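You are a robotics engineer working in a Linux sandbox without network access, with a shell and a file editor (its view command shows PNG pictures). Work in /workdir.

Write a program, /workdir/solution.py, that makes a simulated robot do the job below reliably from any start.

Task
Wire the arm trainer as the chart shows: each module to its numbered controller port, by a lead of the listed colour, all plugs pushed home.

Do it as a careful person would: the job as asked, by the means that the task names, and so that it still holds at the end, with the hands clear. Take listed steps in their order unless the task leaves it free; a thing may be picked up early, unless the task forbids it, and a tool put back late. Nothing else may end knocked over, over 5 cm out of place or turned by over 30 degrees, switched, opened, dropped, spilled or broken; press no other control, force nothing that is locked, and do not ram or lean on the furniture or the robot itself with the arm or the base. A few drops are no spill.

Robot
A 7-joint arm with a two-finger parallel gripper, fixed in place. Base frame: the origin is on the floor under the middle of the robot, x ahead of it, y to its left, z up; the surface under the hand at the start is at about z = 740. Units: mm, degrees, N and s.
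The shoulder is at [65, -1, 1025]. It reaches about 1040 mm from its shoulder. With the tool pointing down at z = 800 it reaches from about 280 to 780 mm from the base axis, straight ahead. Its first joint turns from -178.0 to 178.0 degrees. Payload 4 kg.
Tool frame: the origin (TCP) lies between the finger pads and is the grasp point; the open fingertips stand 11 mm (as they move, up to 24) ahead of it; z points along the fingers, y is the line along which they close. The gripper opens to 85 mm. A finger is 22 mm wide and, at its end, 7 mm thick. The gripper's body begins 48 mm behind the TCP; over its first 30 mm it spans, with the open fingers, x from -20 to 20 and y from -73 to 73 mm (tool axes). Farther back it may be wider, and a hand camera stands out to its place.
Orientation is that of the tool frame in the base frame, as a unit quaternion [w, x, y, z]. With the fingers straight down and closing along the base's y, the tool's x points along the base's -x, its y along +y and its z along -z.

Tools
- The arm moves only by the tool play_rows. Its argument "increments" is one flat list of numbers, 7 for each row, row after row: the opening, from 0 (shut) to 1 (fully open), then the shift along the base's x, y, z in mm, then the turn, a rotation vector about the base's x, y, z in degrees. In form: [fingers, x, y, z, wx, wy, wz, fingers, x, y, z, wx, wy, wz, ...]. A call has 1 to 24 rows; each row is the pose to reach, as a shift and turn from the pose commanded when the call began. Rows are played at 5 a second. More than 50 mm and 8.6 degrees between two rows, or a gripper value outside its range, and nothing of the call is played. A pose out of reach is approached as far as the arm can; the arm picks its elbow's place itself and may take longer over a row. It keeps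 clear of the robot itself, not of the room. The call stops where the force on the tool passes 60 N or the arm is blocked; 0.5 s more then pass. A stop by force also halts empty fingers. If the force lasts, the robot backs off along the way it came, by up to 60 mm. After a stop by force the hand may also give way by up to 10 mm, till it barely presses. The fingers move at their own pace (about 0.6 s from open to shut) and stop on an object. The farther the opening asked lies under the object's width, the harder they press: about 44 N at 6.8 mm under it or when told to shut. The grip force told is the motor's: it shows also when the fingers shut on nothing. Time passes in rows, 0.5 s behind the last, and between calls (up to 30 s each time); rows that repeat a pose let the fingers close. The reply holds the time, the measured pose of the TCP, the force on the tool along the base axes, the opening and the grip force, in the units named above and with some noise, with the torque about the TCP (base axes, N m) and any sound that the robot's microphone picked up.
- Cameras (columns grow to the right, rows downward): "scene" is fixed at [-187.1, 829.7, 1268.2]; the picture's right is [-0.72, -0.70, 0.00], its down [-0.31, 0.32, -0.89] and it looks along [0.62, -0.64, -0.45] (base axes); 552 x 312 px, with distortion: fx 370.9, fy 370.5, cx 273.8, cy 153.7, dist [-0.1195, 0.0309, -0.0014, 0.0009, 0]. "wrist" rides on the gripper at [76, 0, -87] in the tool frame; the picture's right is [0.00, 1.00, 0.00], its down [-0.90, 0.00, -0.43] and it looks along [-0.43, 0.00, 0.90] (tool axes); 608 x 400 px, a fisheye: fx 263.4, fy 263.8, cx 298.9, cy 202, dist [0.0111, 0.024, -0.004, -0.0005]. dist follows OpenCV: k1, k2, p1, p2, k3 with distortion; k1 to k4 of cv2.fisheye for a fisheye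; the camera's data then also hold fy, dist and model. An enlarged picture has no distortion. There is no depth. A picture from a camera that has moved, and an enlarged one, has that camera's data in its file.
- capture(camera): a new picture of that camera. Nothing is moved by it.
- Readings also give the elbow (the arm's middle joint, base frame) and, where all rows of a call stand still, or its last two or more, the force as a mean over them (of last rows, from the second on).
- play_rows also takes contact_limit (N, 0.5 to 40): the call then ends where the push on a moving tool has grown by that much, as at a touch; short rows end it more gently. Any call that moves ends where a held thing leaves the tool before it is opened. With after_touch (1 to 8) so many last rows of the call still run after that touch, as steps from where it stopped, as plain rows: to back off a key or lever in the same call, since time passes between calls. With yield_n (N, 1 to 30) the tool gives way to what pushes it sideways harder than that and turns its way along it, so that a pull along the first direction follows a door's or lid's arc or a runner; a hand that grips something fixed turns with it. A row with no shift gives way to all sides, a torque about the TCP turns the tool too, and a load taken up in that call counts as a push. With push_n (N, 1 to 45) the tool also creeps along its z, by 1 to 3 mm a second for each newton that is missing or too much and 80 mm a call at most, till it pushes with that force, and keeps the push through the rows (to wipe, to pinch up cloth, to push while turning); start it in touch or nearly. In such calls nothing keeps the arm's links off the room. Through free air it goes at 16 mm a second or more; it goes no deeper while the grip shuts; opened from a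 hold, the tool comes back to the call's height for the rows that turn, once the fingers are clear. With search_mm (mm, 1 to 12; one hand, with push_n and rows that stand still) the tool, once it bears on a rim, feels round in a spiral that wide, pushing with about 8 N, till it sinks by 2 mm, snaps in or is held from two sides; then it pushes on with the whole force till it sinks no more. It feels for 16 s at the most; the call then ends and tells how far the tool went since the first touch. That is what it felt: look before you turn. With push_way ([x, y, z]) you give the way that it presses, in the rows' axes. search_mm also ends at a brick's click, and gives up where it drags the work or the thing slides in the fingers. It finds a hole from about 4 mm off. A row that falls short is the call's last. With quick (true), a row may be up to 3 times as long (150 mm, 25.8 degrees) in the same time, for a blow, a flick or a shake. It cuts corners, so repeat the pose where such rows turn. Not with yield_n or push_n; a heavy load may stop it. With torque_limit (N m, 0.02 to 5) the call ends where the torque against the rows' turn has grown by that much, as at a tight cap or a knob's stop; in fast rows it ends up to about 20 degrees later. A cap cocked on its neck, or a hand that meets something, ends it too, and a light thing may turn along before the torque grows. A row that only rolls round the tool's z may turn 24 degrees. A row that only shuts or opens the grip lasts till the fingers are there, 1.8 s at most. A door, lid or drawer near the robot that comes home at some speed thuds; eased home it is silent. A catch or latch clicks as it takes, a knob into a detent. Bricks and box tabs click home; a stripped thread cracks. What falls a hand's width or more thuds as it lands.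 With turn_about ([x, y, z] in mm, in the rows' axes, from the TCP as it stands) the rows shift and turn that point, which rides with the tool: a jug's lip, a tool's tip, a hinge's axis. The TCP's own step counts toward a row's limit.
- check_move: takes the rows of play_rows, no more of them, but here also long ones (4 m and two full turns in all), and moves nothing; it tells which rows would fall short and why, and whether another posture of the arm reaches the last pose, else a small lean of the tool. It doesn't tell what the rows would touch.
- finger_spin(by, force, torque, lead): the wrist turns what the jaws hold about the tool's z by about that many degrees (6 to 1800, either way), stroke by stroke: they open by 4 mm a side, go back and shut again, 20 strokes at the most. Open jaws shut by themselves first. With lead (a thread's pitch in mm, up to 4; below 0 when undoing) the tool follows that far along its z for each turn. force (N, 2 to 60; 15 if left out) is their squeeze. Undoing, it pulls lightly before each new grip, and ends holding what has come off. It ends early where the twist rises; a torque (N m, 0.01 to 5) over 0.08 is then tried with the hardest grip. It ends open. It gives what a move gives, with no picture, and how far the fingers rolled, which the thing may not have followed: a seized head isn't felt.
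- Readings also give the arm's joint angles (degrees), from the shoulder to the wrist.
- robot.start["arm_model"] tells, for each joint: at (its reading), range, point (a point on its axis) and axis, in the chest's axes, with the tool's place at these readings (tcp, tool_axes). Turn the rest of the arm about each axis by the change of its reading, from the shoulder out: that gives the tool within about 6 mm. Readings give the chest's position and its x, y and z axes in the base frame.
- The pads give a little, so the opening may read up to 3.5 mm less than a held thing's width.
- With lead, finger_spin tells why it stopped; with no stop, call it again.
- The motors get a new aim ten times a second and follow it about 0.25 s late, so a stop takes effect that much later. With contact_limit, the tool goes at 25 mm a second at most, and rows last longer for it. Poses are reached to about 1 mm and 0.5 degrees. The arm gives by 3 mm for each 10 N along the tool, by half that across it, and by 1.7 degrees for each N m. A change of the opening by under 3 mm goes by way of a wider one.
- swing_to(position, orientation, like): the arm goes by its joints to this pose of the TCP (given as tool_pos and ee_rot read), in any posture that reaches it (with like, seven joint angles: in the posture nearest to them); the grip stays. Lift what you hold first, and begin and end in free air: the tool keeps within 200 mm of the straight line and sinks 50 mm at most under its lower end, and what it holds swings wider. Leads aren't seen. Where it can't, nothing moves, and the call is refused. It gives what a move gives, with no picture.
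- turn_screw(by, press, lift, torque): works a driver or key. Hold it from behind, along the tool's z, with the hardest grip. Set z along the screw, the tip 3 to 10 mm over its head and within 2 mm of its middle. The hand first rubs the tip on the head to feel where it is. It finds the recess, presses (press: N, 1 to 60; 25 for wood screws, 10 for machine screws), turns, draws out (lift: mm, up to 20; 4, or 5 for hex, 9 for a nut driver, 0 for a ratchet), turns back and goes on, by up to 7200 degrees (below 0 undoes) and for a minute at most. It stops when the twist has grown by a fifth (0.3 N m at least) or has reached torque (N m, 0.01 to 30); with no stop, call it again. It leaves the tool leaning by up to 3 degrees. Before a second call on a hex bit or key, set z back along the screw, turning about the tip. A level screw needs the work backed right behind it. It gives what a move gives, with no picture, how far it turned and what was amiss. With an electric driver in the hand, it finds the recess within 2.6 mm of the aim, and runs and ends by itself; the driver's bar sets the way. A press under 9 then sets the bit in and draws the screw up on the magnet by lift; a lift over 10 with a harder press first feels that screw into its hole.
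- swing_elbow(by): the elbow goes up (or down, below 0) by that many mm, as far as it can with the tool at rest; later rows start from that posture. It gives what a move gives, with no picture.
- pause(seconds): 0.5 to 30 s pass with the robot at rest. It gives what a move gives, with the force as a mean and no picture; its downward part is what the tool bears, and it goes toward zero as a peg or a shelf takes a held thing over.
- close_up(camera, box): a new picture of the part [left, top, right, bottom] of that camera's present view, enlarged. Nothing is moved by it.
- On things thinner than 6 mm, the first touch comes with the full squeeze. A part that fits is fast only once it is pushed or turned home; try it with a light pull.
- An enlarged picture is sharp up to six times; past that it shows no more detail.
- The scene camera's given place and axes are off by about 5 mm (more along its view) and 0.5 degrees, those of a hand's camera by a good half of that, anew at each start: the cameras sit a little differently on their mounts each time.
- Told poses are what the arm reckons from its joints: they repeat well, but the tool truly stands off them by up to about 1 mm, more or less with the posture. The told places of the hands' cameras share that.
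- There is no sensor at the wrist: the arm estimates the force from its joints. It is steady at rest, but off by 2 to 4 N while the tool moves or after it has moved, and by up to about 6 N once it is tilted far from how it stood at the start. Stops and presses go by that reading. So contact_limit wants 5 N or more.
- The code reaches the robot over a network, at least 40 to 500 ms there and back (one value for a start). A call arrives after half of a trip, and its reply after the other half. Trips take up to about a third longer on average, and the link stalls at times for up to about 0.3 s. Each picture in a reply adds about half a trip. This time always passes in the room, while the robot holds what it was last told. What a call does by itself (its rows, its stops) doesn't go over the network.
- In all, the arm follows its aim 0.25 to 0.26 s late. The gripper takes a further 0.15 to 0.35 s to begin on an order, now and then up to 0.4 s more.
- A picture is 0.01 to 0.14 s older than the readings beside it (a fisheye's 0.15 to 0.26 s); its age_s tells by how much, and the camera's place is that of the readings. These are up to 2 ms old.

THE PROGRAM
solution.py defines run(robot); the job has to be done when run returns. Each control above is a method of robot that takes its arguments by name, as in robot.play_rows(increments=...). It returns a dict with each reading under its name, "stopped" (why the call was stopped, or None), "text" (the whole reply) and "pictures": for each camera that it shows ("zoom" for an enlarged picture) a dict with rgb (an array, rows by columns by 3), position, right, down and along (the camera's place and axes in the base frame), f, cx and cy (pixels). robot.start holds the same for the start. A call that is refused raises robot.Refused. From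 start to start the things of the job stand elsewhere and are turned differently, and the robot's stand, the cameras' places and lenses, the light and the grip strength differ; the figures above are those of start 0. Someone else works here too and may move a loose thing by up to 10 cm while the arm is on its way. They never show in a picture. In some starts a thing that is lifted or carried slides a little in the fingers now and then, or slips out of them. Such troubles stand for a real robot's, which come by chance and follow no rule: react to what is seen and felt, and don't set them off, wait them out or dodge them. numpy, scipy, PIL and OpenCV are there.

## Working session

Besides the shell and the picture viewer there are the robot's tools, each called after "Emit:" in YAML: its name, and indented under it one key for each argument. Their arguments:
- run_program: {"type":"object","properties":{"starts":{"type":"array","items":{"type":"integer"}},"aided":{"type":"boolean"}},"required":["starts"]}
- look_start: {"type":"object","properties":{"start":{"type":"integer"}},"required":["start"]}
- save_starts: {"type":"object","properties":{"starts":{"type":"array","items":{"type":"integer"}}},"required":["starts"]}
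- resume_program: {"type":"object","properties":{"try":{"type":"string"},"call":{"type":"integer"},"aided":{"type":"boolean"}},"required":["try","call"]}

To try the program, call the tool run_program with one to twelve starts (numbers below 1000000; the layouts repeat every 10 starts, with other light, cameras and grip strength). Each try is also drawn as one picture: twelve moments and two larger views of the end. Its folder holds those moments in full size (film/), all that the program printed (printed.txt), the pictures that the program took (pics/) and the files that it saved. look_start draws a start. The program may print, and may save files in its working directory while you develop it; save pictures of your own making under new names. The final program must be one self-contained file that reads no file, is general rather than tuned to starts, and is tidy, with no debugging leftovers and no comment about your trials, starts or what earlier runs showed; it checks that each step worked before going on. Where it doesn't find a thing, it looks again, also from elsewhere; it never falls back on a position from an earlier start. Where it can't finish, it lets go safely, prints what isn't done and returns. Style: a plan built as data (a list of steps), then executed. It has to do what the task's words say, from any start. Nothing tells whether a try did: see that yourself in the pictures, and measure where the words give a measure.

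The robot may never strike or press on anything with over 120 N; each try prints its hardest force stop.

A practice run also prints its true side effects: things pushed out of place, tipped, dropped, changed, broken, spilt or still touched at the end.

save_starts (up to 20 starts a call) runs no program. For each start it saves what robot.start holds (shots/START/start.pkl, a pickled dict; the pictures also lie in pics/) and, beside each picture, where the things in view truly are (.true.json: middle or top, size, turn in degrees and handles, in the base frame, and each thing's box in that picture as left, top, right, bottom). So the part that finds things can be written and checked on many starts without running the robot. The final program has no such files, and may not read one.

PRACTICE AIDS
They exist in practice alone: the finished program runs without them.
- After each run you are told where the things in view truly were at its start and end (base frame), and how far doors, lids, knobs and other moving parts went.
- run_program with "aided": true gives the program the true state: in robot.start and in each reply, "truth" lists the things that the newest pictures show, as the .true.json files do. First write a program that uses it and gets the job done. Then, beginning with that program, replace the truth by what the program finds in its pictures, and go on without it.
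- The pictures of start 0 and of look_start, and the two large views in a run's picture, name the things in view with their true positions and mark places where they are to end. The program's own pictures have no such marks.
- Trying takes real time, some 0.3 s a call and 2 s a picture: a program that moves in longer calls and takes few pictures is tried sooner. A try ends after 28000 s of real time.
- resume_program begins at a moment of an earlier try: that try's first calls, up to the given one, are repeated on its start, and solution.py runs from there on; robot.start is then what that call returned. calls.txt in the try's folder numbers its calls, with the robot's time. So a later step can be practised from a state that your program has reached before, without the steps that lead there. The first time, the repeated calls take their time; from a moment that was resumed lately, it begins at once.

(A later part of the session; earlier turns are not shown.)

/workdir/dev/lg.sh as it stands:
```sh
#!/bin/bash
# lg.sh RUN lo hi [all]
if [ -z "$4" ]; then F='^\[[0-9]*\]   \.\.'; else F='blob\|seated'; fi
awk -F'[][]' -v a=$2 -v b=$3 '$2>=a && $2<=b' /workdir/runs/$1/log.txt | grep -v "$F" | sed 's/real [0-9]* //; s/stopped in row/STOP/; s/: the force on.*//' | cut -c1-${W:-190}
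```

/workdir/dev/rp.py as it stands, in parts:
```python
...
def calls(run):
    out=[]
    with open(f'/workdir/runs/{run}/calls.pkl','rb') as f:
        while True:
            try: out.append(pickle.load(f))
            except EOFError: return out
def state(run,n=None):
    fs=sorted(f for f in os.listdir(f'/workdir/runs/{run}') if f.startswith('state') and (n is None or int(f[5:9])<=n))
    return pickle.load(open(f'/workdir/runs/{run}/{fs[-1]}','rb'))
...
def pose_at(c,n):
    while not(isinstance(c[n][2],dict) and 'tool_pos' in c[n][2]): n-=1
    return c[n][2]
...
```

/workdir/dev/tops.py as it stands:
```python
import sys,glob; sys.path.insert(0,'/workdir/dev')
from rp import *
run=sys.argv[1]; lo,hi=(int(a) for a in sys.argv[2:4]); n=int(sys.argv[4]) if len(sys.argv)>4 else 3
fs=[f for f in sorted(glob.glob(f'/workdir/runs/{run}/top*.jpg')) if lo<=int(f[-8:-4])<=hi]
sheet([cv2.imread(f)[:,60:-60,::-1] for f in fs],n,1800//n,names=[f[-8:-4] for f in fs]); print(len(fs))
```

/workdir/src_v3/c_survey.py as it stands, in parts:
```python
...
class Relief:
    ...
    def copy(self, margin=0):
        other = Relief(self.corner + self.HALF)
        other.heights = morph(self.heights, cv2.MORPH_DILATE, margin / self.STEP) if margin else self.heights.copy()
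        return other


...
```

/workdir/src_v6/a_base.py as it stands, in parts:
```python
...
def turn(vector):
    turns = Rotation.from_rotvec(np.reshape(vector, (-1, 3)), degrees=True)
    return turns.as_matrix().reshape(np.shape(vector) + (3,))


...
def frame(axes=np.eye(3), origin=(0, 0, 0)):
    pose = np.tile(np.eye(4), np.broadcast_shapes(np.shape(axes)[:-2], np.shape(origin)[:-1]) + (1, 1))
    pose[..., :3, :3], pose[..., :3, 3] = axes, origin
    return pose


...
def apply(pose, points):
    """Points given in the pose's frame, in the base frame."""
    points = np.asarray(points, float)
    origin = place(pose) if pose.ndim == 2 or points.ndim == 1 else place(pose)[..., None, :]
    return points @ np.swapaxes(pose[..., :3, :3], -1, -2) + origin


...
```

```bash
cd /workdir && W=150 dev/lg.sh 020_start58 625 700 | grep -v "fit near" | head -60; ls runs/020_start58/pics | tr '\n' ' '; cat dev/rp.py | head -30
```

```text
[625] SWING [462.5, 106.5, 1066.1] from [462.5, 106.5, 1066.1] [44.3, 6.3, 41.8, 99.8, -16.7, 64.8, 49.5]
[629] deck [0.7, 0.92, 0.0] -0.04 marks 509
[631] pick yellow [332.02, 63.04, -23.04] head 9.15 grasp 17 126.46 0.00 11.31 pitch -9.89
[635] held tip [13.96, 2.13, 53.83] angle 35.76 1.07
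[640] insert 7 [38.0, 21.0, 0.0] side -66.66 cost 31.29 snag [29.89]
[641] held tip [14.53, 0.75, 54.57] angle 35.70 1.07
[641] NO RING
[643] depth 11.54 offset (0.5, 0.0) off [0.14, 0.27, -11.54]
[644] push False 14.85 [-3.2, -1.2, 11.7]
[645] push False 15.53 [-2.9, 0.2, 19.4]
[646] relaxed 15.15
[649] SWEEP 77 [2.29, -0.73, 2.0] [0.33, -0.94, -0.0]
[655] held tip [16.28, 1.13, 52.38] angle 39.61 1.07
[655] NO RING
[657] depth 10.78 offset (0.5, 0.0) off [-0.64, -0.3, -10.78]
[658] push False 14.37 [-4.2, -0.9, 11.6]
[659] push False 15.40 [-5.2, 0.5, 20.6]
[660] relaxed 15.02
[663] SWEEP 221 [6.58, 0.46, 2.0] [0.96, 0.28, -0.0]
[669] held tip [17.64, 1.16, 50.97] angle 44.06 1.03
[669] NO RING
[671] depth 12.15 offset (0.5, 0.0) off [0.05, -0.37, -12.15]
[672] push False 14.86 [-5.4, -1.5, 11.6]
[673] push False 15.36 [-2.6, -0.4, 18.0]
[674] relaxed 15.01
[677] SWEEP 821 [1.49, -1.59, 2.0] [-0.18, -0.98, -0.0]
[683] held tip [18.96, 1.17, 48.54] angle 46.61 1.02
[683] NO RING
[685] depth 11.82 offset (0.5, 0.0) off [0.11, 0.07, -11.82]
[686] push False 14.60 [-4.7, -0.5, 13.0]
[687] push False 14.66 [-6.1, -0.1, 22.2]
[688] relaxed 14.62
[691] SWEEP 1048 [-0.08, -1.39, 2.0] [-0.06, -1.0, -0.0]
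[697] held tip [19.84, 0.8, 47.03] angle 49.59 1.02
000_scene.json 000_scene.png 000_wrist.json 000_wrist.png 003_zoom.json 003_zoom.png 006_zoom.json 006_zoom.png 008_zoom.json 008_zoom.png 011_zoom.json 011_zoom.png 018_zoom.json 018_zoom.png 019_zoom.json 019_zoom.png 020_zoom.json 020_zoom.png 023_zoom.json 023_zoom.png 024_zoom.json 024_zoom.png 026_zoom.json 026_zoom.png 027_zoom.json 027_zoom.png 028_zoom.json 028_zoom.png 031_zoom.json 031_zoom.png 036_zoom.json 036_zoom.png 049_zoom.json 049_zoom.png 064_zoom.json 064_zoom.png 065_zoom.json 065_zoom.png 066_zoom.json 066_zoom.png 069_zoom.json 069_zoom.png 073_zoom.json 073_zoom.png 078_zoom.json 078_zoom.png 091_zoom.json 091_zoom.png 092_zoom.json 092_zoom.png 093_zoom.json 093_zoom.png 096_zoom.json 096_zoom.png 100_zoom.json 100_zoom.png 110_zoom.json 110_zoom.png 124_zoom.json 124_zoom.png 125_zoom.json 125_zoom.png 126_zoom.json 126_zoom.png 128_zoom.json 128_zoom.png 133_zoom.json 133_zoom.png 138_zoom.json 138_zoom.png 151_zoom.json 151_zoom.png 152_zoom.json 152_zoom.png 153_zoom.json 153_zoom.png 156_zoom.json 156_zoom.png 160_zoom.json 160_zoom.png 169_zoom.json 169_zoom.png 180_zoom.json 180_zoom.png 181_zoom.json 181_zoom.png 182_zoom.json 182_zoom.png 185_zoom.json 185_zoom.png 189_zoom.json 189_zoom.png 195_zoom.json 195_zoom.png 206_zoom.json 206_zoom.png 207_zoom.json 207_zoom.png 208_zoom.json 208_zoom.png 210_zoom.json 210_zoom.png 214_zoom.json 214_zoom.png 225_zoom.json 225_zoom.png 236_zoom.json 236_zoom.png 237_zoom.json 237_zoom.png 238_zoom.json 238_zoom.png 240_zoom.json 240_zoom.png 244_zoom.json 244_zoom.png 251_zoom.json 251_zoom.png 262_zoom.json 262_zoom.png 263_zoom.json 263_zoom.png 264_zoom.json 264_zoom.png 266_zoom.json 266_zoom.png 285_zoom.json 285_zoom.png 286_zoom.json 286_zoom.png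 287_zoom.json 287_zoom.png 289_zoom.json 289_zoom.png 293_zoom.json 293_zoom.png 305_zoom.json 305_zoom.png 317_zoom.json 317_zoom.png 318_zoom.json 318_zoom.png 319_zoom.json 319_zoom.png 321_zoom.json 321_zoom.png 325_zoom.json 325_zoom.png 332_zoom.json 332_zoom.png 342_zoom.json 342_zoom.png 343_zoom.json 343_zoom.png 344_zoom.json 344_zoom.png 346_zoom.json 346_zoom.png 364_zoom.json 364_zoom.png 365_zoom.json 365_zoom.png 366_zoom.json 366_zoom.png 368_zoom.json 368_zoom.png 372_zoom.json 372_zoom.png 384_zoom.json 384_zoom.png 389_zoom.json 389_zoom.png 400_zoom.json 400_zoom.png 401_zoom.json 401_zoom.png 402_zoom.json 402_zoom.png 404_zoom.json 404_zoom.png 408_zoom.json 408_zoom.png 413_zoom.json 413_zoom.png 422_zoom.json 422_zoom.png 431_zoom.json 431_zoom.png 435_zoom.json 435_zoom.png 443_zoom.json 443_zoom.png 451_zoom.json 451_zoom.png 456_zoom.json 456_zoom.png 464_zoom.json 464_zoom.png 472_zoom.json 472_zoom.png 483_zoom.json 483_zoom.png 484_zoom.json 484_zoom.png 485_zoom.json 485_zoom.png 487_zoom.json 487_zoom.png 491_zoom.json 491_zoom.png 495_zoom.json 495_zoom.png 506_zoom.json 506_zoom.png 507_zoom.json 507_zoom.png 508_zoom.json 508_zoom.png 510_zoom.json 510_zoom.png 514_zoom.json 514_zoom.png 526_zoom.json 526_zoom.png 537_zoom.json 537_zoom.png 538_zoom.json 538_zoom.png 539_zoom.json 539_zoom.png 541_zoom.json 541_zoom.png 545_zoom.json 545_zoom.png 549_zoom.json 549_zoom.png 560_zoom.json 560_zoom.png 561_zoom.json 561_zoom.png 562_zoom.json 562_zoom.png 564_zoom.json 564_zoom.png 582_zoom.json 582_zoom.png 583_zoom.json 583_zoom.png 584_zoom.json 584_zoom.png 586_zoom.json 586_zoom.png 590_zoom.json 590_zoom.png 603_zoom.json 603_zoom.png 613_zoom.json 613_zoom.png 614_zoom.json 614_zoom.png 615_zoom.json 615_zoom.png 617_zoom.json 617_zoom.png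 621_zoom.json 621_zoom.png 625_zoom.json 625_zoom.png 637_zoom.json 637_zoom.png 638_zoom.json 638_zoom.png 639_zoom.json 639_zoom.png 641_zoom.json 641_zoom.png 659_zoom.json 659_zoom.png 660_zoom.json 660_zoom.png 661_zoom.json 661_zoom.png 663_zoom.json 663_zoom.png 667_zoom.json 667_zoom.png 675_zoom.json 675_zoom.png 686_zoom.json 686_zoom.png 687_zoom.json 687_zoom.png 688_zoom.json 688_zoom.png 691_zoom.json 691_zoom.png 695_zoom.json 695_zoom.png 701_zoom.json 701_zoom.png 709_zoom.json 709_zoom.png 715_zoom.json 715_zoom.png 723_zoom.json 723_zoom.png 729_zoom.json 729_zoom.png 737_zoom.json 737_zoom.png 744_zoom.json 744_zoom.png 752_zoom.json 752_zoom.png 758_zoom.json 758_zoom.png 763_zoom.json 763_zoom.png 771_zoom.json 771_zoom.png 777_zoom.json 777_zoom.png 786_zoom.json 786_zoom.png 793_zoom.json 793_zoom.png 802_zoom.json 802_zoom.png 808_zoom.json 808_zoom.png 816_zoom.json 816_zoom.png 822_zoom.json 822_zoom.png 828_zoom.json 828_zoom.png 836_zoom.json 836_zoom.png 842_zoom.json 842_zoom.png 850_zoom.json 850_zoom.png 857_zoom.json 857_zoom.png 865_zoom.json 865_zoom.png 871_zoom.json 871_zoom.png 880_zoom.json 880_zoom.png 886_zoom.json 886_zoom.png 896_zoom.json 896_zoom.png 897_zoom.json 897_zoom.png 898_zoom.json 898_zoom.png """offline helpers: S = the built solution, calls(run) = recorded calls"""
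import sys,os,pickle,numpy as np,cv2
os.makedirs('/tmp/rp',exist_ok=True); os.chdir('/tmp/rp'); sys.path.insert(0,'/workdir')
import solution as S
from numpy.linalg import inv,norm
np.set_printoptions(precision=2,suppress=True,linewidth=200)
def calls(run):
    out=[]
    with open(f'/workdir/runs/{run}/calls.pkl','rb') as f:
        while True:
            try: out.append(pickle.load(f))
            except EOFError: return out
def state(run,n=None):
    fs=sorted(f for f in os.listdir(f'/workdir/runs/{run}') if f.startswith('state') and (n is None or int(f[5:9])<=n))
    return pickle.load(open(f'/workdir/runs/{run}/{fs[-1]}','rb'))
def view(c,n,mount=np.eye(4)):
    v=S.View.of(list(c[n][2]['pictures'].values())[0]); v.pose=v.pose@mount; return v
class Fake:
    class Refused(Exception): pass
    def __init__(s,c,at=0): s.c=c; s.start=c[0][2]; s.i=at
    def __getattr__(s,name):
        def f(**k):
            s.i+=1
            while s.c[s.i][0]!=name: s.i+=1
            return s.c[s.i][2]
        return f
def pose_at(c,n):
    while not(isinstance(c[n][2],dict) and 'tool_pos' in c[n][2]): n-=1
    return c[n][2]
def bench_at(run,n,c=None):
```

```bash
cd /workdir && cat > dev/ph.py <<'E'
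"""ph.py RUN cols size n1 n2 ...: the photos of these calls -> v/a.png"""
import sys; from rp import *
c=calls(sys.argv[1]); cols=int(sys.argv[2]); w=int(sys.argv[3]); ims=[]
for n in map(int,sys.argv[4:]):
    im=list(c[n][2]['pictures'].values())[0]['rgb']; h=int(w*0.75); s=min(w/im.shape[1],h/im.shape[0])
    im=cv2.resize(im,None,fx=s,fy=s,interpolation=cv2.INTER_AREA); t=np.zeros((h,w,3),np.uint8); t[:im.shape[0],:im.shape[1]]=im[:h,:w]
    cv2.putText(t,str(n),(4,18),0,0.6,(255,0,255),2); ims.append(t)
while len(ims)%cols: ims.append(0*ims[0])
cv2.imwrite('/workdir/v/a.png',np.vstack([np.hstack(ims[i:i+cols]) for i in range(0,len(ims),cols)])[...,::-1])
E
cd dev && python ph.py 020_start58 3 560 631 635 641 649 655 669 && cd .. && cp v/a.png v/b.png && python dev/tops.py 020_start58 626 630 1
```

```text
1
```

View /workdir/v/b.png

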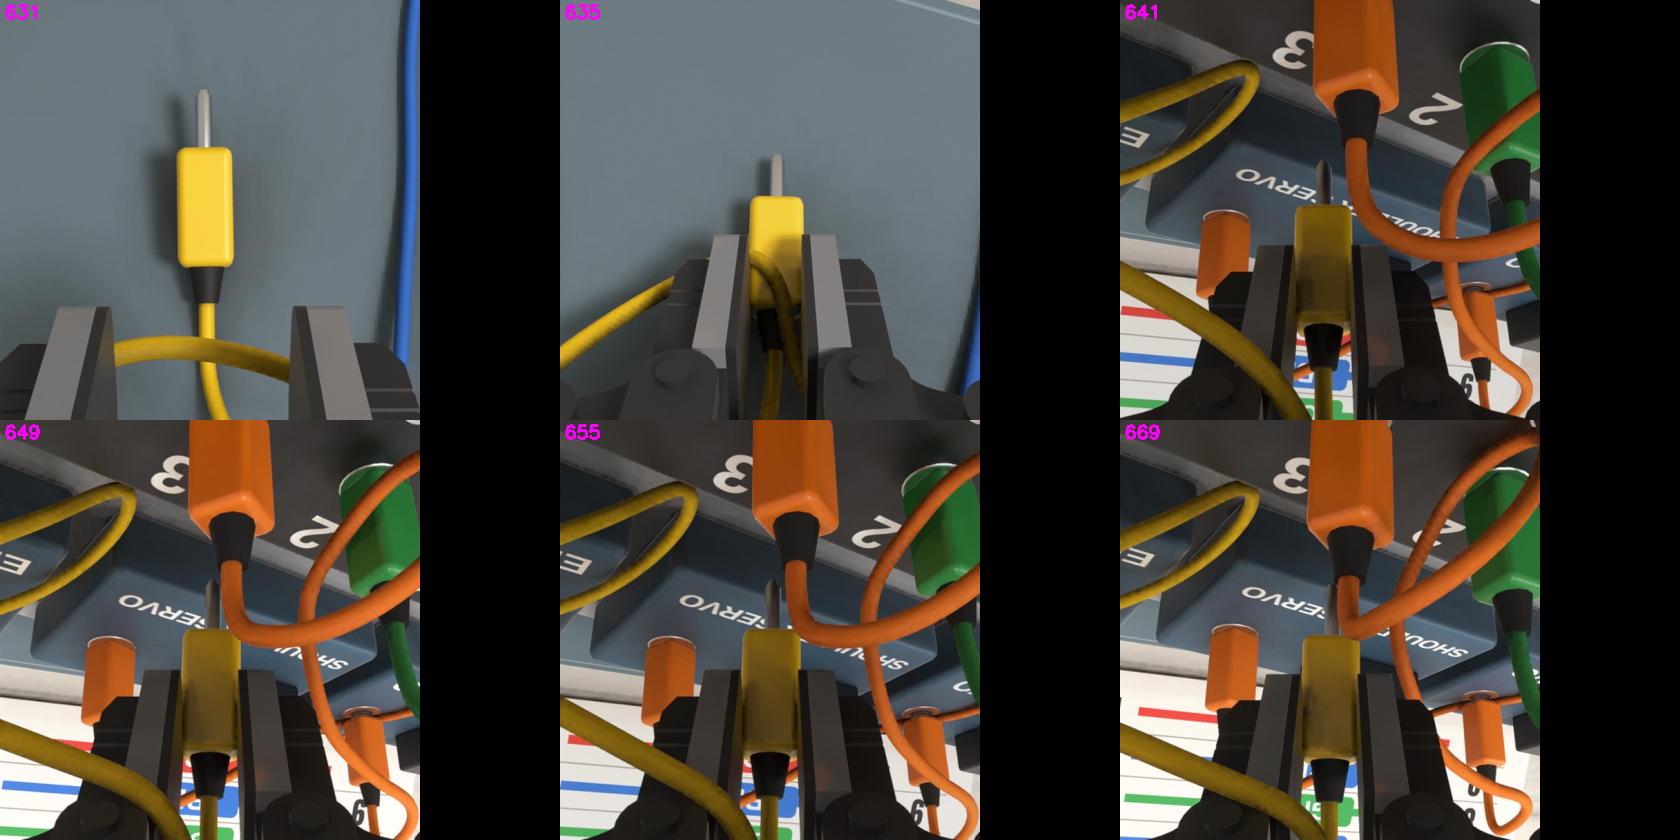

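View /workdir/v/a.png

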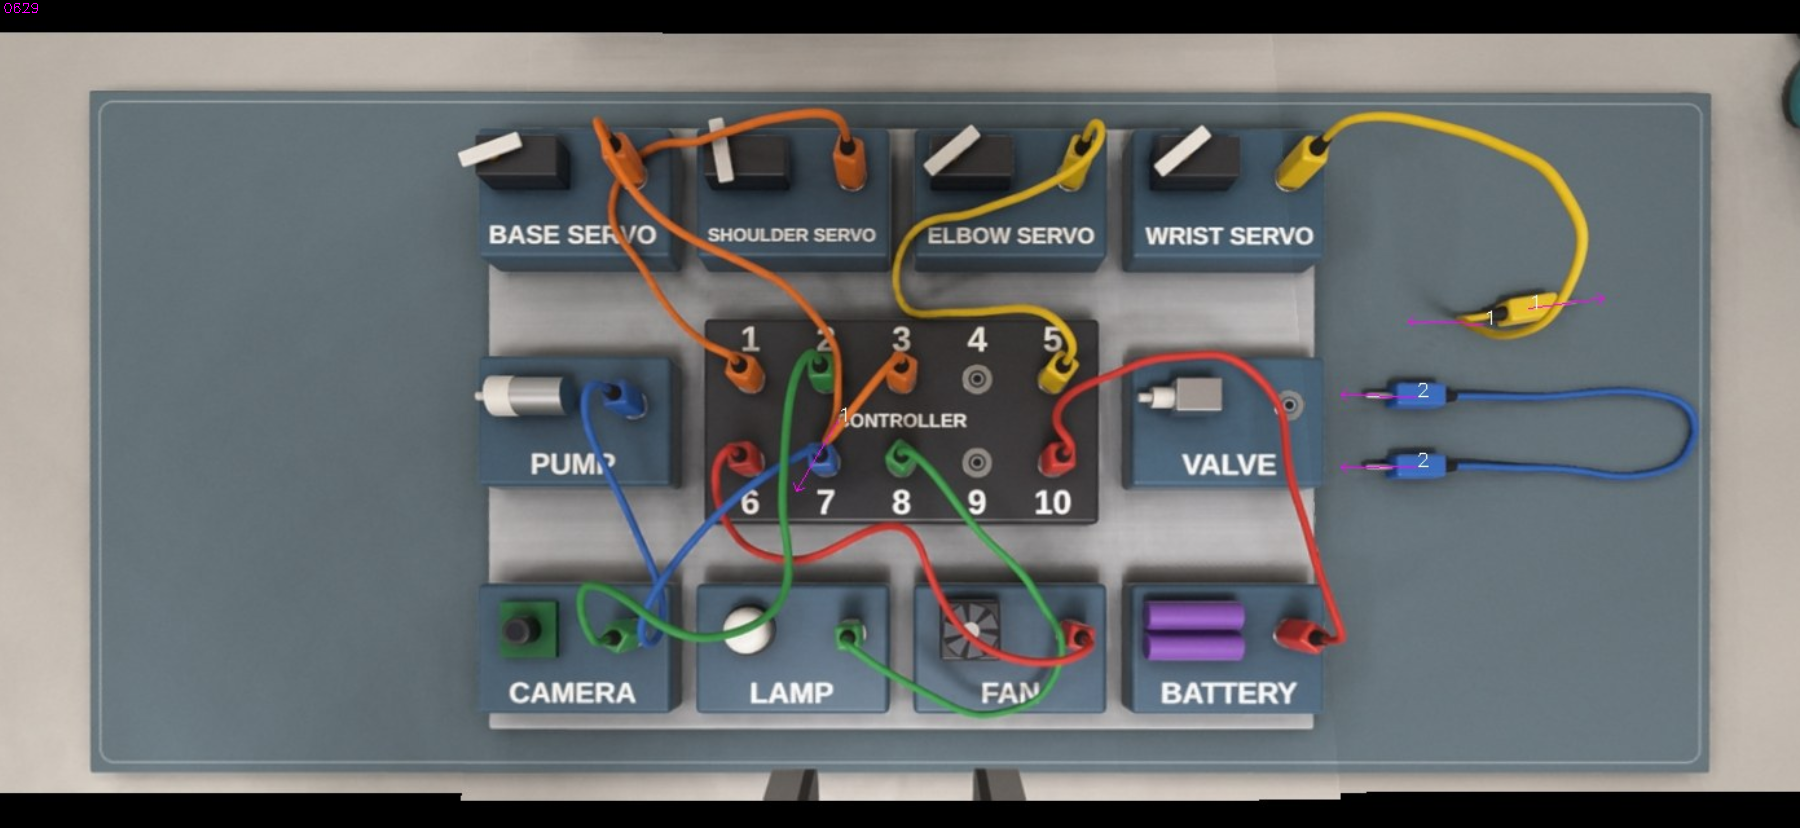

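```bash
cd /workdir && cat > dev/shifts.py <<'E'
import re,sys,glob,numpy as np
for f in sorted(glob.glob(f'/workdir/runs/{sys.argv[1]}/log.txt')):
    last=np.zeros(3); out=[]; ev=[]
    for l in open(f):
        m=re.match(r'\[(\d+)\] deck \[(.*?), (.*?), .*\] (\S+)',l)
        k=re.match(r'\[\d+\] insert (\d+)',l)
        if k: ev.append('I'+k[1])
        if m:
            p=np.array([float(x) for x in m.groups()[1:]]); d=p-last; last=p
            if np.hypot(*d[:2])>1.5 or abs(d[2])>0.5: out.append(f'{m[1]}:{"".join(ev)}({d[0]:.0f},{d[1]:.0f},{d[2]:.1f})')
            ev=[]
    print(f[14:-8],*out,'END',last.round())
E
python dev/shifts.py '0[12][08]_*'; W=170 dev/lg.sh 020_start58 631 641 all | grep -v "fit near"
```

```text
010_start10 END [-0.  0. -0.]
010_start17 END [1. 1. 0.]
018_start40 END [ 0.  1. -0.]
018_start41 END [ 0.  0. -0.]
018_start42 END [-1. -1.  0.]
018_start43 END [0. 0. 0.]
018_start44 END [-0.  1. -0.]
018_start45 END [ 0.  1. -0.]
018_start46 END [ 0. -0.  0.]
018_start47 574:I7(33,-15,-6.2) 615:I7I7(11,-20,-4.8) END [ 44. -35. -11.]
018_start48 END [-1.  1. -0.]
018_start49 END [-0.  0. -0.]
020_start50 END [ 1.  1. -0.]
020_start51 END [ 1.  1. -0.]
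020_start52 565:(26,44,12.5) 582:(-4,-55,-10.0) 603:(-13,16,4.5) END [10.  6.  7.]
020_start53 599:(16,-23,-5.9) END [ 17. -23.  -6.]
020_start54 701:I7(-11,-21,-1.8) END [-11. -20.  -2.]
020_start55 END [ 0.  1. -0.]
020_start56 END [1. 1. 0.]
020_start57 227:I18(1,2,0.0) 260:I2(-1,-2,-0.0) END [ 0.  1. -0.]
020_start58 835:I7I7I7(33,-38,-10.3) END [ 34. -37. -10.]
020_start59 END [1. 1. 0.]
[631] pick yellow [332.02, 63.04, -23.04] head 9.15 grasp 17 126.46 0.00 11.31 pitch -9.89
[632]   .. play_rows 6 t 1454.60 p [813.1, 21.6, 789.3] F [-2.0, 1.9, -1.2] o 28.90 q [39, 70, 48, 88, 3, -6, -59]
[633]   .. play_rows 4 t 1456.10 p [813.8, 23.5, 775.9] F [-3.1, 3.7, 2.3] o 29.20 q [40, 71, 48, 87, 2, -7, -59]
[634]   .. play_rows 2 t 1458.20 p [813.8, 22.1, 775.5] F [-2.1, 1.2, 1.2] o 12.10 q [40, 72, 48, 88, 2, -8, -59]
[635] held tip [13.96, 2.13, 53.83] angle 35.76 1.07
[636]   .. play_rows 12 t 1461.00 p [813.7, 22.4, 799.1] F [-1.6, 0.6, -3.0] o 12.10 q [39, 68, 48, 88, 3, -6, -58] STOP 7
[637]   .. play_rows 2 t 1462.10 p [813.5, 21.7, 784.1] F [-2.3, 1.0, -1.3] o 12.10 q [39, 70, 48, 88, 2, -7, -58]
[638]   .. play_rows 11 t 1465.00 p [813.2, 21.5, 835.4] F [-2.2, 0.7, -3.4] o 12.10 q [39, 64, 47, 89, 5, -3, -55]
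[639]   .. play_rows 20 t 1469.70 p [582.5, 164.9, 894.3] F [-2.0, 0.3, -2.2] o 12.10 q [4, 35, 7, 101, -56, 47, -68]
[640]   .. play_rows 4 t 1471.20 p [582.9, 164.4, 845.7] F [-0.8, -0.1, -2.1] o 12.10 q [2, 40, 4, 103, -61, 42, -60]
[640] insert 7 [38.0, 21.0, 0.0] side -66.66 cost 31.29 snag [29.89]
[641] held tip [14.53, 0.75, 54.57] angle 35.70 1.07
[641] NO RING
```

```bash
cd /workdir && W=170 dev/lg.sh 020_start52 551 628 all | grep -v "fit near" | cut -c1-165 | head -90; cd dev; python ph.py 020_start52 4 420 553 557 567 572 584 605 613 627; cd ..; cp v/a.png v/b.png; python dev/tops.py 020_start52 548 628 3
```

```text
[551] deck [0.47, 0.95, 0.0] -0.00 marks 495
[552]   .. play_rows 11 t 1276.20 p [780.2, 66.1, 841.2] F [-1.8, -1.8, -1.2] o 24.80 q [25, 50, 24, 88, -12, 8, -15]
[553] pick yellow [299.13, 45.27, -23.78] head 31.54 grasp 5 9.51 0.00 9.19 pitch 3.90
[554]   .. play_rows 5 t 1278.60 p [823.0, 59.6, 791.3] F [-3.0, 0.1, -0.2] o 24.80 q [27, 61, 27, 88, -15, -11, -19]
[555]   .. play_rows 5 t 1280.30 p [822.0, 58.9, 775.2] F [-2.1, -1.0, 0.0] o 24.80 q [27, 63, 26, 88, -15, -13, -19]
[556]   .. play_rows 2 t 1281.70 p [821.9, 59.0, 775.3] F [-2.8, -0.1, -1.4] o 11.80 q [27, 63, 26, 88, -15, -13, -19]
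[557] held tip [11.64, -0.18, 47.37] angle 35.44 1.06
[558]   .. play_rows 12 t 1285.60 p [822.0, 59.1, 835.3] F [-2.3, -0.9, -2.0] o 11.80 q [27, 56, 28, 88, -14, -8, -17]
[559]   .. play_rows 24 t 1291.40 p [615.7, 232.5, 885.8] F [-0.6, 0.9, -0.8] o 0.00 q [45, 44, 10, 83, 36, 52, 80] heard: pop, thud STOP 24
[559] TROUBLE a move was stopped: STOP 24
[560]   .. play_rows 2 t 1292.90 p [616.1, 232.2, 885.8] F [-2.4, -0.1, -1.2] o 24.80 q [45, 44, 10, 83, 36, 51, 80]
[561]   .. play_rows 15 t 1296.70 p [615.8, 232.8, 961.3] F [-2.6, 0.1, -1.9] o 24.80 q [44, 38, 8, 78, 35, 60, 86]
[562]   .. play_rows 15 t 1300.30 p [506.1, 137.4, 1066.6] F [0.1, 0.6, -2.0] o 24.80 q [21, 12, 13, 92, -14, 64, 43]
[565] deck [26.68, 44.57, 0.0] 12.54 marks 456
[565] UNSEATED 17
[566]   .. play_rows 16 t 1307.10 p [674.2, 215.8, 883.7] F [-1.7, 0.5, -1.0] o 24.80 q [19, 55, -2, 48, 2, 77, 125]
[567] pick yellow [44.47, -6.09, 6.0] head 24.37 grasp 5 58.29 0.00 13.24 pitch 0.00
[568]   .. play_rows 24 t 1313.50 p [655.6, 213.9, 820.5] F [-1.1, -1.3, -0.9] o 25.20 q [56, 53, 31, 113, -37, -26, -11]
[569]   .. play_rows 1 t 1314.30 p [654.1, 214.2, 819.6] F [-2.0, -0.7, -0.6] o 24.80 q [56, 53, 31, 113, -37, -26, -11]
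[570]   .. play_rows 4 t 1315.90 p [654.6, 214.1, 803.8] F [-0.6, -0.7, 1.1] o 24.80 q [55, 56, 30, 113, -37, -28, -12]
[571]   .. play_rows 2 t 1317.30 p [655.1, 214.6, 805.0] F [0.0, 1.5, 0.3] o 12.60 q [55, 55, 29, 113, -36, -28, -12]
[572] held tip [10.17, 0.0, 47.06] angle 35.18 0.54
[572] TROUBLE the yellow plug isn't made out in the fingers
[573]   .. play_rows 6 t 1319.80 p [654.9, 214.0, 834.1] F [-0.6, 0.0, -2.2] o 11.80 q [57, 52, 32, 113, -38, -24, -10]
[573] put at [129.39, -210.04, -24.0] head -14.79
[574]   .. play_rows 9 t 1322.50 p [633.7, -0.8, 806.6] F [-2.4, -5.5, 26.5] o 11.80 q [65, 76, 67, 111, -66, 7, -21]
[574] TROUBLE in letting go something is in the hand's way
[575]   .. play_rows 4 t 1323.60 p [634.4, -1.1, 806.8] F [-1.8, -0.6, 1.4] o 11.80 q [65, 76, 66, 111, -66, 7, -21] STOP 2
[576]   .. play_rows 2 t 1325.30 p [632.8, -4.4, 806.3] F [-4.6, -5.4, 2.0] o 24.80 q [65, 76, 66, 112, -66, 6, -21]
[577]   .. play_rows 24 t 1332.20 p [633.7, -0.7, 960.4] F [-2.5, -0.3, -0.7] o 24.80 q [71, 66, 88, 110, -52, 24, -20]
[578]   .. play_rows 15 t 1335.90 p [506.2, 138.1, 1066.8] F [-1.1, -0.1, -2.8] o 24.80 q [57, 18, 62, 92, -30, 70, 58]
[578] SWING [506.2, 138.1, 1066.8] from [506.2, 138.1, 1066.8] [57.0, 17.7, 62.2, 92.5, -29.6, 70.2, 58.1]
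[579]   .. swing_to 0 t 1339.50 p [506.1, 138.1, 1067.2] F [-0.1, 0.5, -3.4] o 24.80 q [11, 12, 1, 91, -10, 64, 40]
[582] deck [22.89, -10.04, 0.0] 2.52 marks 488
[583]   .. play_rows 11 t 1345.00 p [740.2, -68.2, 842.1] F [-1.3, 0.6, -1.8] o 24.80 q [-28, 49, -19, 90, -45, 18, 84]
[584] pick yellow [309.3, -63.58, -24.0] head 61.87 grasp 0 -1.58 0.00 0.60 pitch -0.00
[585]   .. play_rows 5 t 1347.70 p [774.8, -53.0, 789.0] F [-0.7, 0.1, -1.8] o 24.80 q [-53, 85, -66, 95, -26, -18, 104]
[586]   .. play_rows 5 t 1349.40 p [776.0, -51.7, 771.9] F [-0.9, 0.7, -1.9] o 24.80 q [-53, 88, -66, 94, -24, -18, 104]
[587]   .. play_rows 2 t 1350.80 p [776.0, -51.7, 772.1] F [-1.9, 0.5, -1.2] o 11.80 q [-53, 88, -66, 94, -24, -18, 104]
[588] held tip [8.54, -0.65, 46.58] angle 30.20 0.68
[589]   .. play_rows 12 t 1354.50 p [776.0, -52.3, 832.0] F [-1.6, 1.2, -1.6] o 11.80 q [-52, 79, -66, 96, -31, -16, 103]
[589] option [38.0, 21.0, 0.0] spot [274.49, 99.78, -24.0] 62.46 side -179.77 drag 0.00 seating 49.57 67.00
[589] option [195.0, 123.0, 0.0] spot [361.87, 126.54, -24.0] 29.61 side -179.77 drag 0.00 seating 27.03 50.39
[589] lay at [361.87, 126.54, -24.0] head 25.23
[590]   .. play_rows 9 t 1357.80 p [843.2, 185.2, 1066.2] F [-2.5, -2.4, -17.2] o 11.80 q [-17, 49, -55, 75, -100, -23, 134]
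[590] TROUBLE something is in the hand's way
[591]   .. play_rows 6 t 1359.70 p [844.6, 186.5, 1101.8] F [-2.5, -0.3, -15.9] o 11.80 q [-19, 49, -61, 72, -105, -27, 141]
[591] put at [374.55, 74.4, -24.0] head 10.23
[592]   .. play_rows 11 t 1362.90 p [916.2, 26.6, 791.7] F [-1.9, -1.4, -0.2] o 11.80 q [6, 75, -21, 56, -72, -49, 63]
[592] SHORT 0 [915.74, 25.85, 786.25] from [916.2, 26.6, 791.7] [6.3, 75.4, -20.8, 56.2, -72.5, -48.7, 63.3]
[593]   .. play_rows 2 t 1363.90 p [915.8, 25.3, 785.7] F [-2.6, -0.4, 1.1] o 11.80 q [6, 76, -21, 55, -74, -48, 65]
[594]   .. play_rows 4 t 1365.40 p [915.5, 25.9, 772.4] F [-1.7, -0.4, -0.2] o 11.80 q [6, 77, -21, 55, -73, -48, 64]
[595]   .. play_rows 2 t 1367.10 p [915.7, 25.8, 772.4] F [-3.1, -0.9, -0.7] o 44.80 q [7, 78, -21, 54, -74, -49, 65]
[596]   .. play_rows 24 t 1375.20 p [915.8, 25.6, 961.2] F [-1.6, -0.2, -0.1] o 44.80 q [4, 62, -28, 54, -87, -54, 85]
[597]   .. play_rows 2 t 1376.70 p [915.7, 25.5, 961.0] F [-3.2, 0.0, -0.9] o 24.80 q [4, 62, -28, 55, -86, -53, 85]
[598]   .. play_rows 1 t 1377.50 p [915.5, 25.9, 965.4] F [-1.0, -0.7, -0.5] o 24.80 q [4, 61, -28, 55, -87, -53, 86]
[599]   .. play_rows 13 t 1380.80 p [505.4, 137.1, 1067.0] F [0.5, 1.0, -2.1] o 24.80 q [-39, 42, -96, 90, -135, -78, 172]
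[599] SWING [505.4, 137.1, 1067.0] from [505.4, 137.1, 1067.0] [-38.6, 42.5, -95.6, 89.9, -134.7, -78.0, 171.6]
[600]   .. swing_to 0 t 1393.60 p [505.3, 136.9, 1066.6] F [-1.0, 1.9, -2.4] o 24.80 q [12, 12, 1, 91, -10, 64, 40]
[603] deck [9.51, 6.36, 0.0] 7.06 marks 519
[604]   .. play_rows 11 t 1399.20 p [796.9, 212.3, 881.2] F [-1.4, -0.1, -2.6] o 24.80 q [27, 56, 18, 54, -6, 48, -19]
[605] TROUBLE the yellow plug isn't where it was
[606]   .. play_rows 2 t 1401.30 p [796.8, 212.3, 881.3] F [-1.4, 0.9, -1.6] o 24.80 q [27, 56, 17, 54, -6, 48, -19]
[607]   .. play_rows 16 t 1405.10 p [796.9, 212.3, 960.6] F [-0.5, -0.8, -2.3] o 24.80 q [26, 52, 18, 46, -6, 59, -19]
[608]   .. play_rows 10 t 1407.80 p [409.8, 226.6, 1066.0] F [-0.6, 0.7, -1.6] o 24.80 q [28, 4, -1, 101, -5, 60, 20]
[611] deck [9.19, 6.61, 0.0] 7.06 marks 493
[612]   .. play_rows 16 t 1414.50 p [889.5, 20.0, 841.8] F [-1.7, -0.2, -0.9] o 24.80 q [-2, 60, 1, 60, -26, 23, 35]
[613] pick yellow [395.96, 47.72, -23.69] head 46.61 grasp 5 25.75 0.00 0.00 pitch 0.27
[613] OVER CABLE 187
[614]   .. play_rows 4 t 1416.70 p [930.7, 28.3, 793.9] F [-0.7, 0.4, -1.5] o 24.80 q [-13, 71, -26, 64, -26, -5, 54]
[615]   .. play_rows 5 t 1418.50 p [930.5, 29.0, 778.9] F [-1.1, 0.3, 1.2] o 24.80 q [-14, 73, -27, 63, -25, -7, 54]
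[616]   .. play_rows 2 t 1420.40 p [930.1, 29.0, 777.8] F [-1.7, 0.5, -1.1] o 11.80 q [-14, 73, -28, 63, -24, -7, 54]
[617] held tip [8.62, 0.33, 49.96] angle 34.70 1.09
[618]   .. play_rows 12 t 1424.00 p [930.6, 28.8, 838.1] F [-1.6, -0.9, -1.8] o 11.80 q [-12, 66, -22, 64, -28, -2, 51]
[618] option [38.0, 21.0, 0.0] spot [279.07, 79.02, -24.0] 54.36 side -174.31 drag 0.00 seating 49.47 51.35
[618] option [195.0, 123.0, 0.0] spot [382.3, 79.29, -24.0] 15.29 side 175.69 drag 0.00 seating 13.90 50.23
[618] lay at [382.3, 79.29, -24.0] head 5.69
[619]   .. play_rows 8 t 1426.80 p [859.6, 216.8, 1080.3] F [-0.6, -0.2, -0.5] o 0.00 q [31, 42, 28, 66, -33, 22, 17] heard: thud STOP 8
[619] TROUBLE a move was stopped: STOP 8
[620]   .. play_rows 2 t 1428.20 p [859.2, 216.4, 1077.3] F [-1.6, 1.1, -0.2] o 25.20 q [30, 42, 27, 67, -33, 21, 17]
[621]   .. play_rows 1 t 1429.10 p [858.8, 216.7, 1082.4] F [-0.8, -0.7, -2.4] o 25.20 q [30, 42, 28, 66, -33, 22, 17]
[622]   .. play_rows 8 t 1431.40 p [602.1, 49.7, 1066.2] F [0.2, 0.5, -2.2] o 25.20 q [10, 24, 19, 74, -21, 73, 58]
[625] deck [9.5, 6.14, 0.0] 7.05 marks 494
[626]   .. play_rows 10 t 1436.90 p [803.7, 170.2, 872.0] F [0.7, 1.5, -2.8] o 29.20 q [2, 56, 1, 63, -47, 44, 81]
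[627] TROUBLE the yellow plug isn't where it was
[628]   .. play_rows 2 t 1439.30 p [803.7, 170.4, 872.5] F [-0.8, 1.4, -3.1] o 25.20 q [2, 56, 1, 63, -47, 44, 81]
6
```

View /workdir/v/b.png

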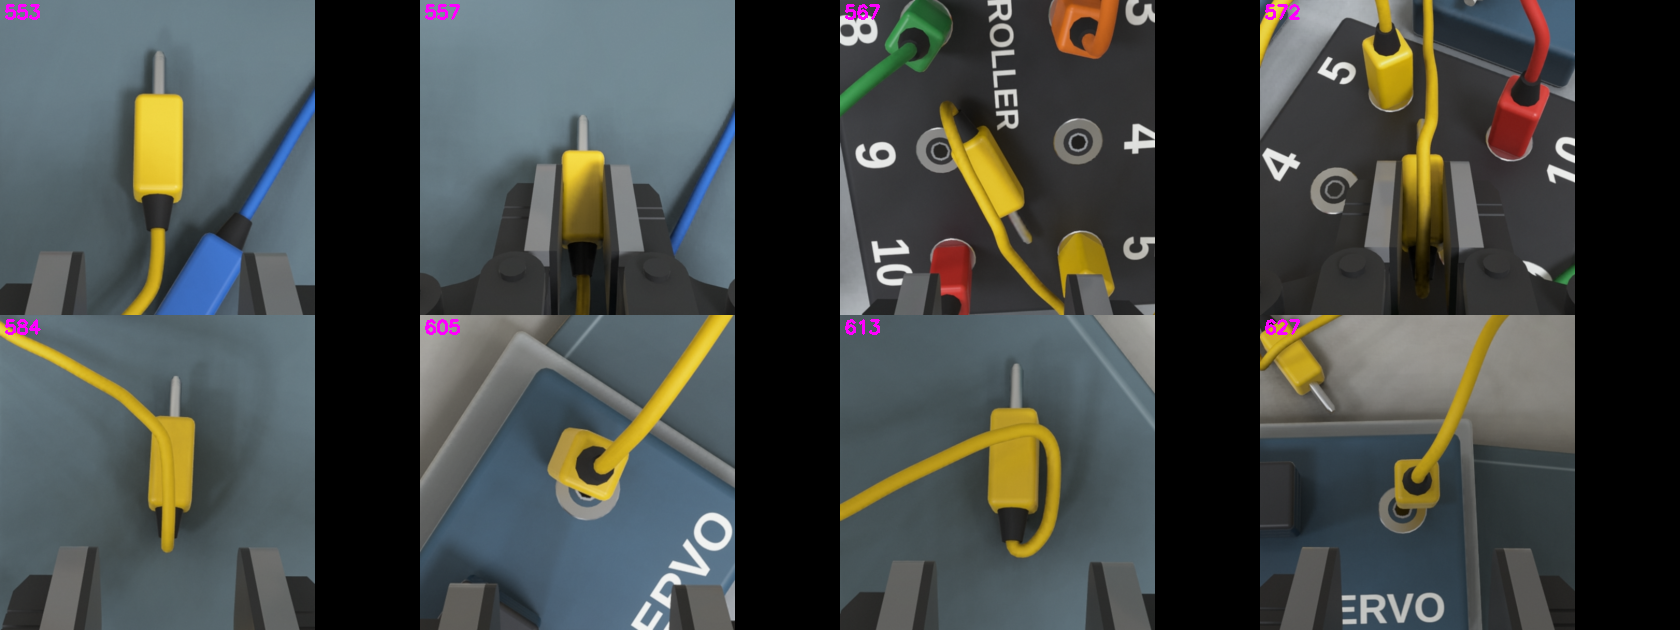

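View /workdir/v/a.png

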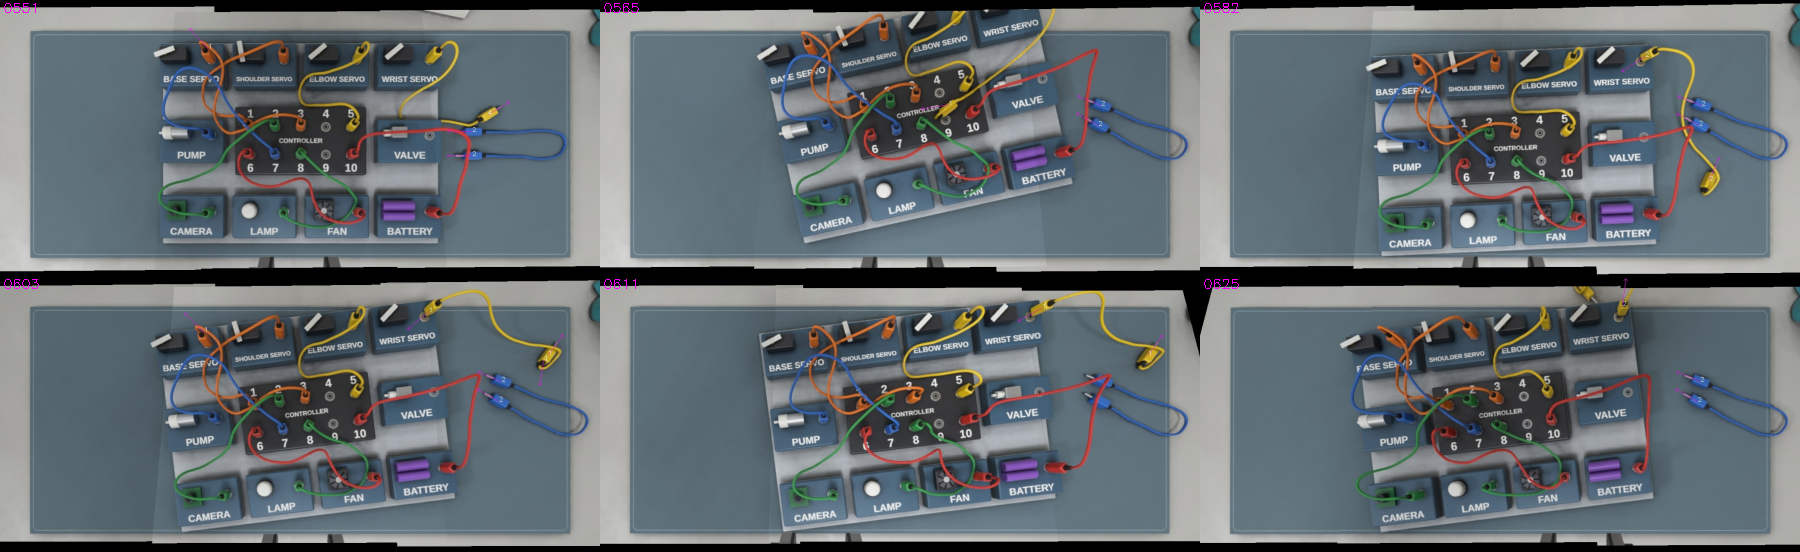

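```bash
cd /workdir/dev && python - <<'E'
from rp import *
c=calls('020_start52'); st=state('020_start52',551); D=inv(st['deck'])
for n in (559,574,590,619): print(n,[l for l in c[n][2]['text'].split('\n') if l.startswith(('stopped','heard','out','row'))])
r=pose_at(c,558); p0=np.array(r['tool_pos']); R0=S.Rotation.from_quat(np.roll(r['ee_rot'],-1)).as_matrix()
for row in np.reshape(c[559][1]['increments'],(-1,7))[::2]:
    T=D@S.frame(S.turn(row[4:])@R0,p0+row[1:4]); print(T[:3,3],'z',T[:3,2],'cam',S.apply(T,[76,0,-87]))
print(S.CABLE,S.BEND,S.PLUG_HEIGHT,S.BOOT,S.TIP,S.BODY,S.PLATE,S.MAT,S.CONTROLLER)
E
sed -n 20,62p ../src/a_base.py; sed -n 347,440p ../src/c_survey.py
```

```text
559 ['heard: pop, thud', 'stopped in row 24: the force on the tool passed its limit at 60 N (the readings are from after the stop); the commanded pose is now the measured one']
574 []
590 []
619 ['heard: thud', 'stopped in row 8: the force on the tool passed its limit at 60 N (the readings are from after the stop); the commanded pose is now the measured one']
[281.7   36.3   95.32] z [ 0.67  0.4  -0.63] cam [263.05  28.48 209.06]
[275.39  35.92 175.77] z [ 0.67  0.39 -0.63] cam [254.54  33.23 289.36]
[259.63  34.96 218.9 ] z [ 0.66  0.37 -0.65] cam [232.76  44.56 330.84]
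[234.41  33.43 221.59] z [ 0.66  0.34 -0.67] cam [196.58  60.37 327.37]
[209.19  31.9  220.75] z [ 0.65  0.3  -0.7 ] cam [159.24  72.32 316.75]
[183.97  30.37 216.93] z [ 0.64  0.27 -0.72] cam [121.36  79.54 300.64]
[158.74  28.84 210.52] z [ 0.63  0.23 -0.74] cam [ 83.62  81.55 280.68]
[133.52  27.31 201.68] z [ 0.62  0.2  -0.76] cam [ 46.7   78.25 258.36]
[108.3   25.78 190.23] z [ 0.62  0.16 -0.77] cam [ 11.31  69.97 234.79]
[ 83.08  24.25 175.54] z [ 0.61  0.12 -0.79] cam [-21.92  57.43 210.47]
[ 57.86  22.72 156.11] z [ 0.6   0.08 -0.8 ] cam [-52.43  41.67 184.8 ]
[ 32.64  21.19 128.19] z [ 0.58  0.05 -0.81] cam [-79.79  23.99 154.59]
284.0 22.0 34.0 [-21.   0.   0.] [27.  0.  0.] [13.  6.  6.] (-220, 220, -160, 160) (-437, 437, -183, 183) (-98, 98, -50, 50)
from scipy.spatial.distance import cdist
from scipy.spatial.transform import Rotation

AHEAD, ASIDE, UP = np.eye(3)
TABLE_Z = 740.0

# The leads.
BODY = np.array([13.0, 6.0, 6.0])       # half sizes of a plug's body
ROUNDING = 2.1                          # radius of its edges
TIP = np.array([27.0, 0.0, 0.0])        # end of the pin
BOOT = np.array([-21.0, 0.0, 0.0])      # where the cable leaves the plug
DIAGONAL = 17.0                         # across the body's edges
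PIN = 14.0
PLUG_HEIGHT = 34.0                      # of a seated plug
CABLE = 284.0
BEND = 22.0                             # the length over which a hanging cable bends

# Range of hue; strong and weak channel; their least contrast; brightness from which glare sets in.
COLOURS = {"red": (-12, 12, 0, 2, 0.34, 170),
           "orange": (12, 39, 0, 2, 0.39, 170),
           "yellow": (39, 70, 0, 2, 0.33, 170),
           "green": (105, 160, 1, 2, 0.20, 190),
           "blue": (205, 236, 2, 1, 0.22, 255)}

# The trainer: boxes as (left, right, near, far), heights above the mat.
DECK = 30.0                             # tops of the controller and the modules
RING_DEPTH = 0.7                        # a socket's ring shows this far under the deck
MAT = (-437, 437, -183, 183)
PLATE = (-220, 220, -160, 160)
CONTROLLER = (-98, 98, -50, 50)
MODULE = (-80, 20, -40, 24)             # from its socket, as are the next two
MODULE_PART = (-76, -29, -14, 19)
MODULE_LABEL = (-79, 19, -39, -18)

# The hand.
STROKE = 85.0
FINGERTIP = 23.8                        # ahead of the TCP when nearly shut
PAD = 11.0                              # half a finger's width
AJAR = 25.0                             # the opening with which a plug is approached and left

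UNFIT = 1000.0                          # a pose that costs this much can't be used


    def map_relief(self):
        """Maps what a plug can lie on (ground) and what the hand has to keep off (solid)."""
        self.ground = Relief(place(self.home))
        self.ground.add(self.home, MAT, -DECK)
        self.ground.add(self.deck, PLATE, 8 - DECK)
        self.ground.add(self.deck, CONTROLLER, 0)
        modules = [self.deck @ frame(origin=SOCKETS[socket]) for socket in MODULES]
        for module in modules:
            self.ground.add(module, MODULE, 0)
        self.solid = deepcopy(self.ground)
        for module in modules:
            self.solid.add(module, MODULE_PART, 23)
        for socket in self.seated:
            for half, top in ((6.5, 2 * BODY[0]), (3, PLUG_HEIGHT)):       # body and boot
                self.solid.add(self.deck @ frame(origin=SOCKETS[socket]), (-half, half) * 2, top)
        for rise in range(0, 400, 50):                  # the chart leans back behind the mat
            self.solid.add(self.home, (-340, 340, 205 + rise / 4, 700), rise + 20)
        self.solid.add(self.home, (MAT[1] + 15, 740, -60, 500), 40)     # things may lie beside it

    def lying_at(self, pixel):
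        """Where the middle of a plug is that lies on the ground and shows at this pixel."""
        points = self.top.on_level(pixel, np.arange(self.deck[2, 3] + BODY[2], TABLE_Z, -0.5))
        return points[np.argmax(points[:, 2] - BODY[2] <= self.ground.at(points) + 0.01)]

    def find_plugs(self):
        """Finds the loose plugs, and for each the strand of cable that it belongs to."""
        self.loose, self.strands = [], {}
        clues, scale = Clues(self.top, self.gains, place(self.home)), self.top.scale(place(self.home))
        cover = self.top.cover
        for colour, mask in self.masks.items():
            joined, found = mask.copy(), []
            thickness = cv2.distanceTransform(morph(mask, cv2.MORPH_CLOSE, 0.8 * scale), cv2.DIST_L2, 5) / scale
            for socket, plug in self.seated.items():
                if plug.colour == colour:
                    cover(thickness, self.deck @ plug.pose, BODY + 2, 0)
            while thickness.max() > 3.4:            # thicker than cable
                pixel = np.unravel_index(thickness.argmax(), thickness.shape)[::-1]
                start = frame(origin=self.lying_at(pixel))
                rough, _ = clues.fit(start, colour, np.diag([5, 5, 0]), (0, 0, 180), effort=20)
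                pose, agreement = max((clues.fit(guess, colour, np.diag([2, 2, 0]), (15, 10, 10), effort=15)
                                       for guess in (rough, rough @ REVERSED)), key=lambda fit: fit[1])
                dbg2("blob", colour, apply(inv(self.home), place(pose)), bearing(pose[:3, 0]), agreement, thickness.max())  #D
                cover(thickness, start, (7, 7, 0), 0)
                on_part = self.solid.at(place(pose)) > self.ground.at(place(pose))      # parts have colours too
                if agreement > 0.6 + 0.28 * on_part and all(norm(place(pose) - place(p)) > 10 for p, _ in found):
                    middle = self.lying_at(self.top.project(place(pose)))
                    found.append((frame(euler("Z", bearing(pose[:3, 0])), middle), agreement))
                    cover(thickness, pose, BODY + 1, 0)
                    cover(joined, pose, (25, 1, 0), 1)
            self.strands[colour] = cv2.connectedComponents(morph(joined, cv2.MORPH_DILATE, 3 * scale))[1]
            self.loose += [Plug(colour, pose, self.strand_at(colour, place(pose)), agreement)
                           for pose, agreement in found]

    def strand_at(self, colour, point):
        strands = self.strands[colour]
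        x, y = np.clip(np.rint(self.top.project(point)).astype(int), 0, np.array(strands.shape[::-1]) - 1)
        return strands[y, x]
```

```bash
cd /workdir && python - <<'E'
import cv2,numpy as np
ims=[]
for r,n in (('020_start52',551),('020_start53',563),('020_start53',599),('020_start54',602),('020_start50',509),('020_start56',563)):
    import glob
    f=sorted(glob.glob(f'runs/{r}/top*.jpg'),key=lambda f:abs(int(f[-8:-4])-n))[0]
    im=cv2.imread(f); h,w=im.shape[:2]; im=im[:int(h*.75),int(w*.5):int(w*.95)].copy(); cv2.putText(im,r[4:]+' '+f[-8:-4],(4,18),0,0.6,(255,0,255),2); ims.append(im)
im=np.vstack([np.hstack(ims[:3]),np.hstack(ims[3:])]); print(im.shape); cv2.imwrite('v/a.png',im)
E
```

```text
(960, 2040, 3)
```

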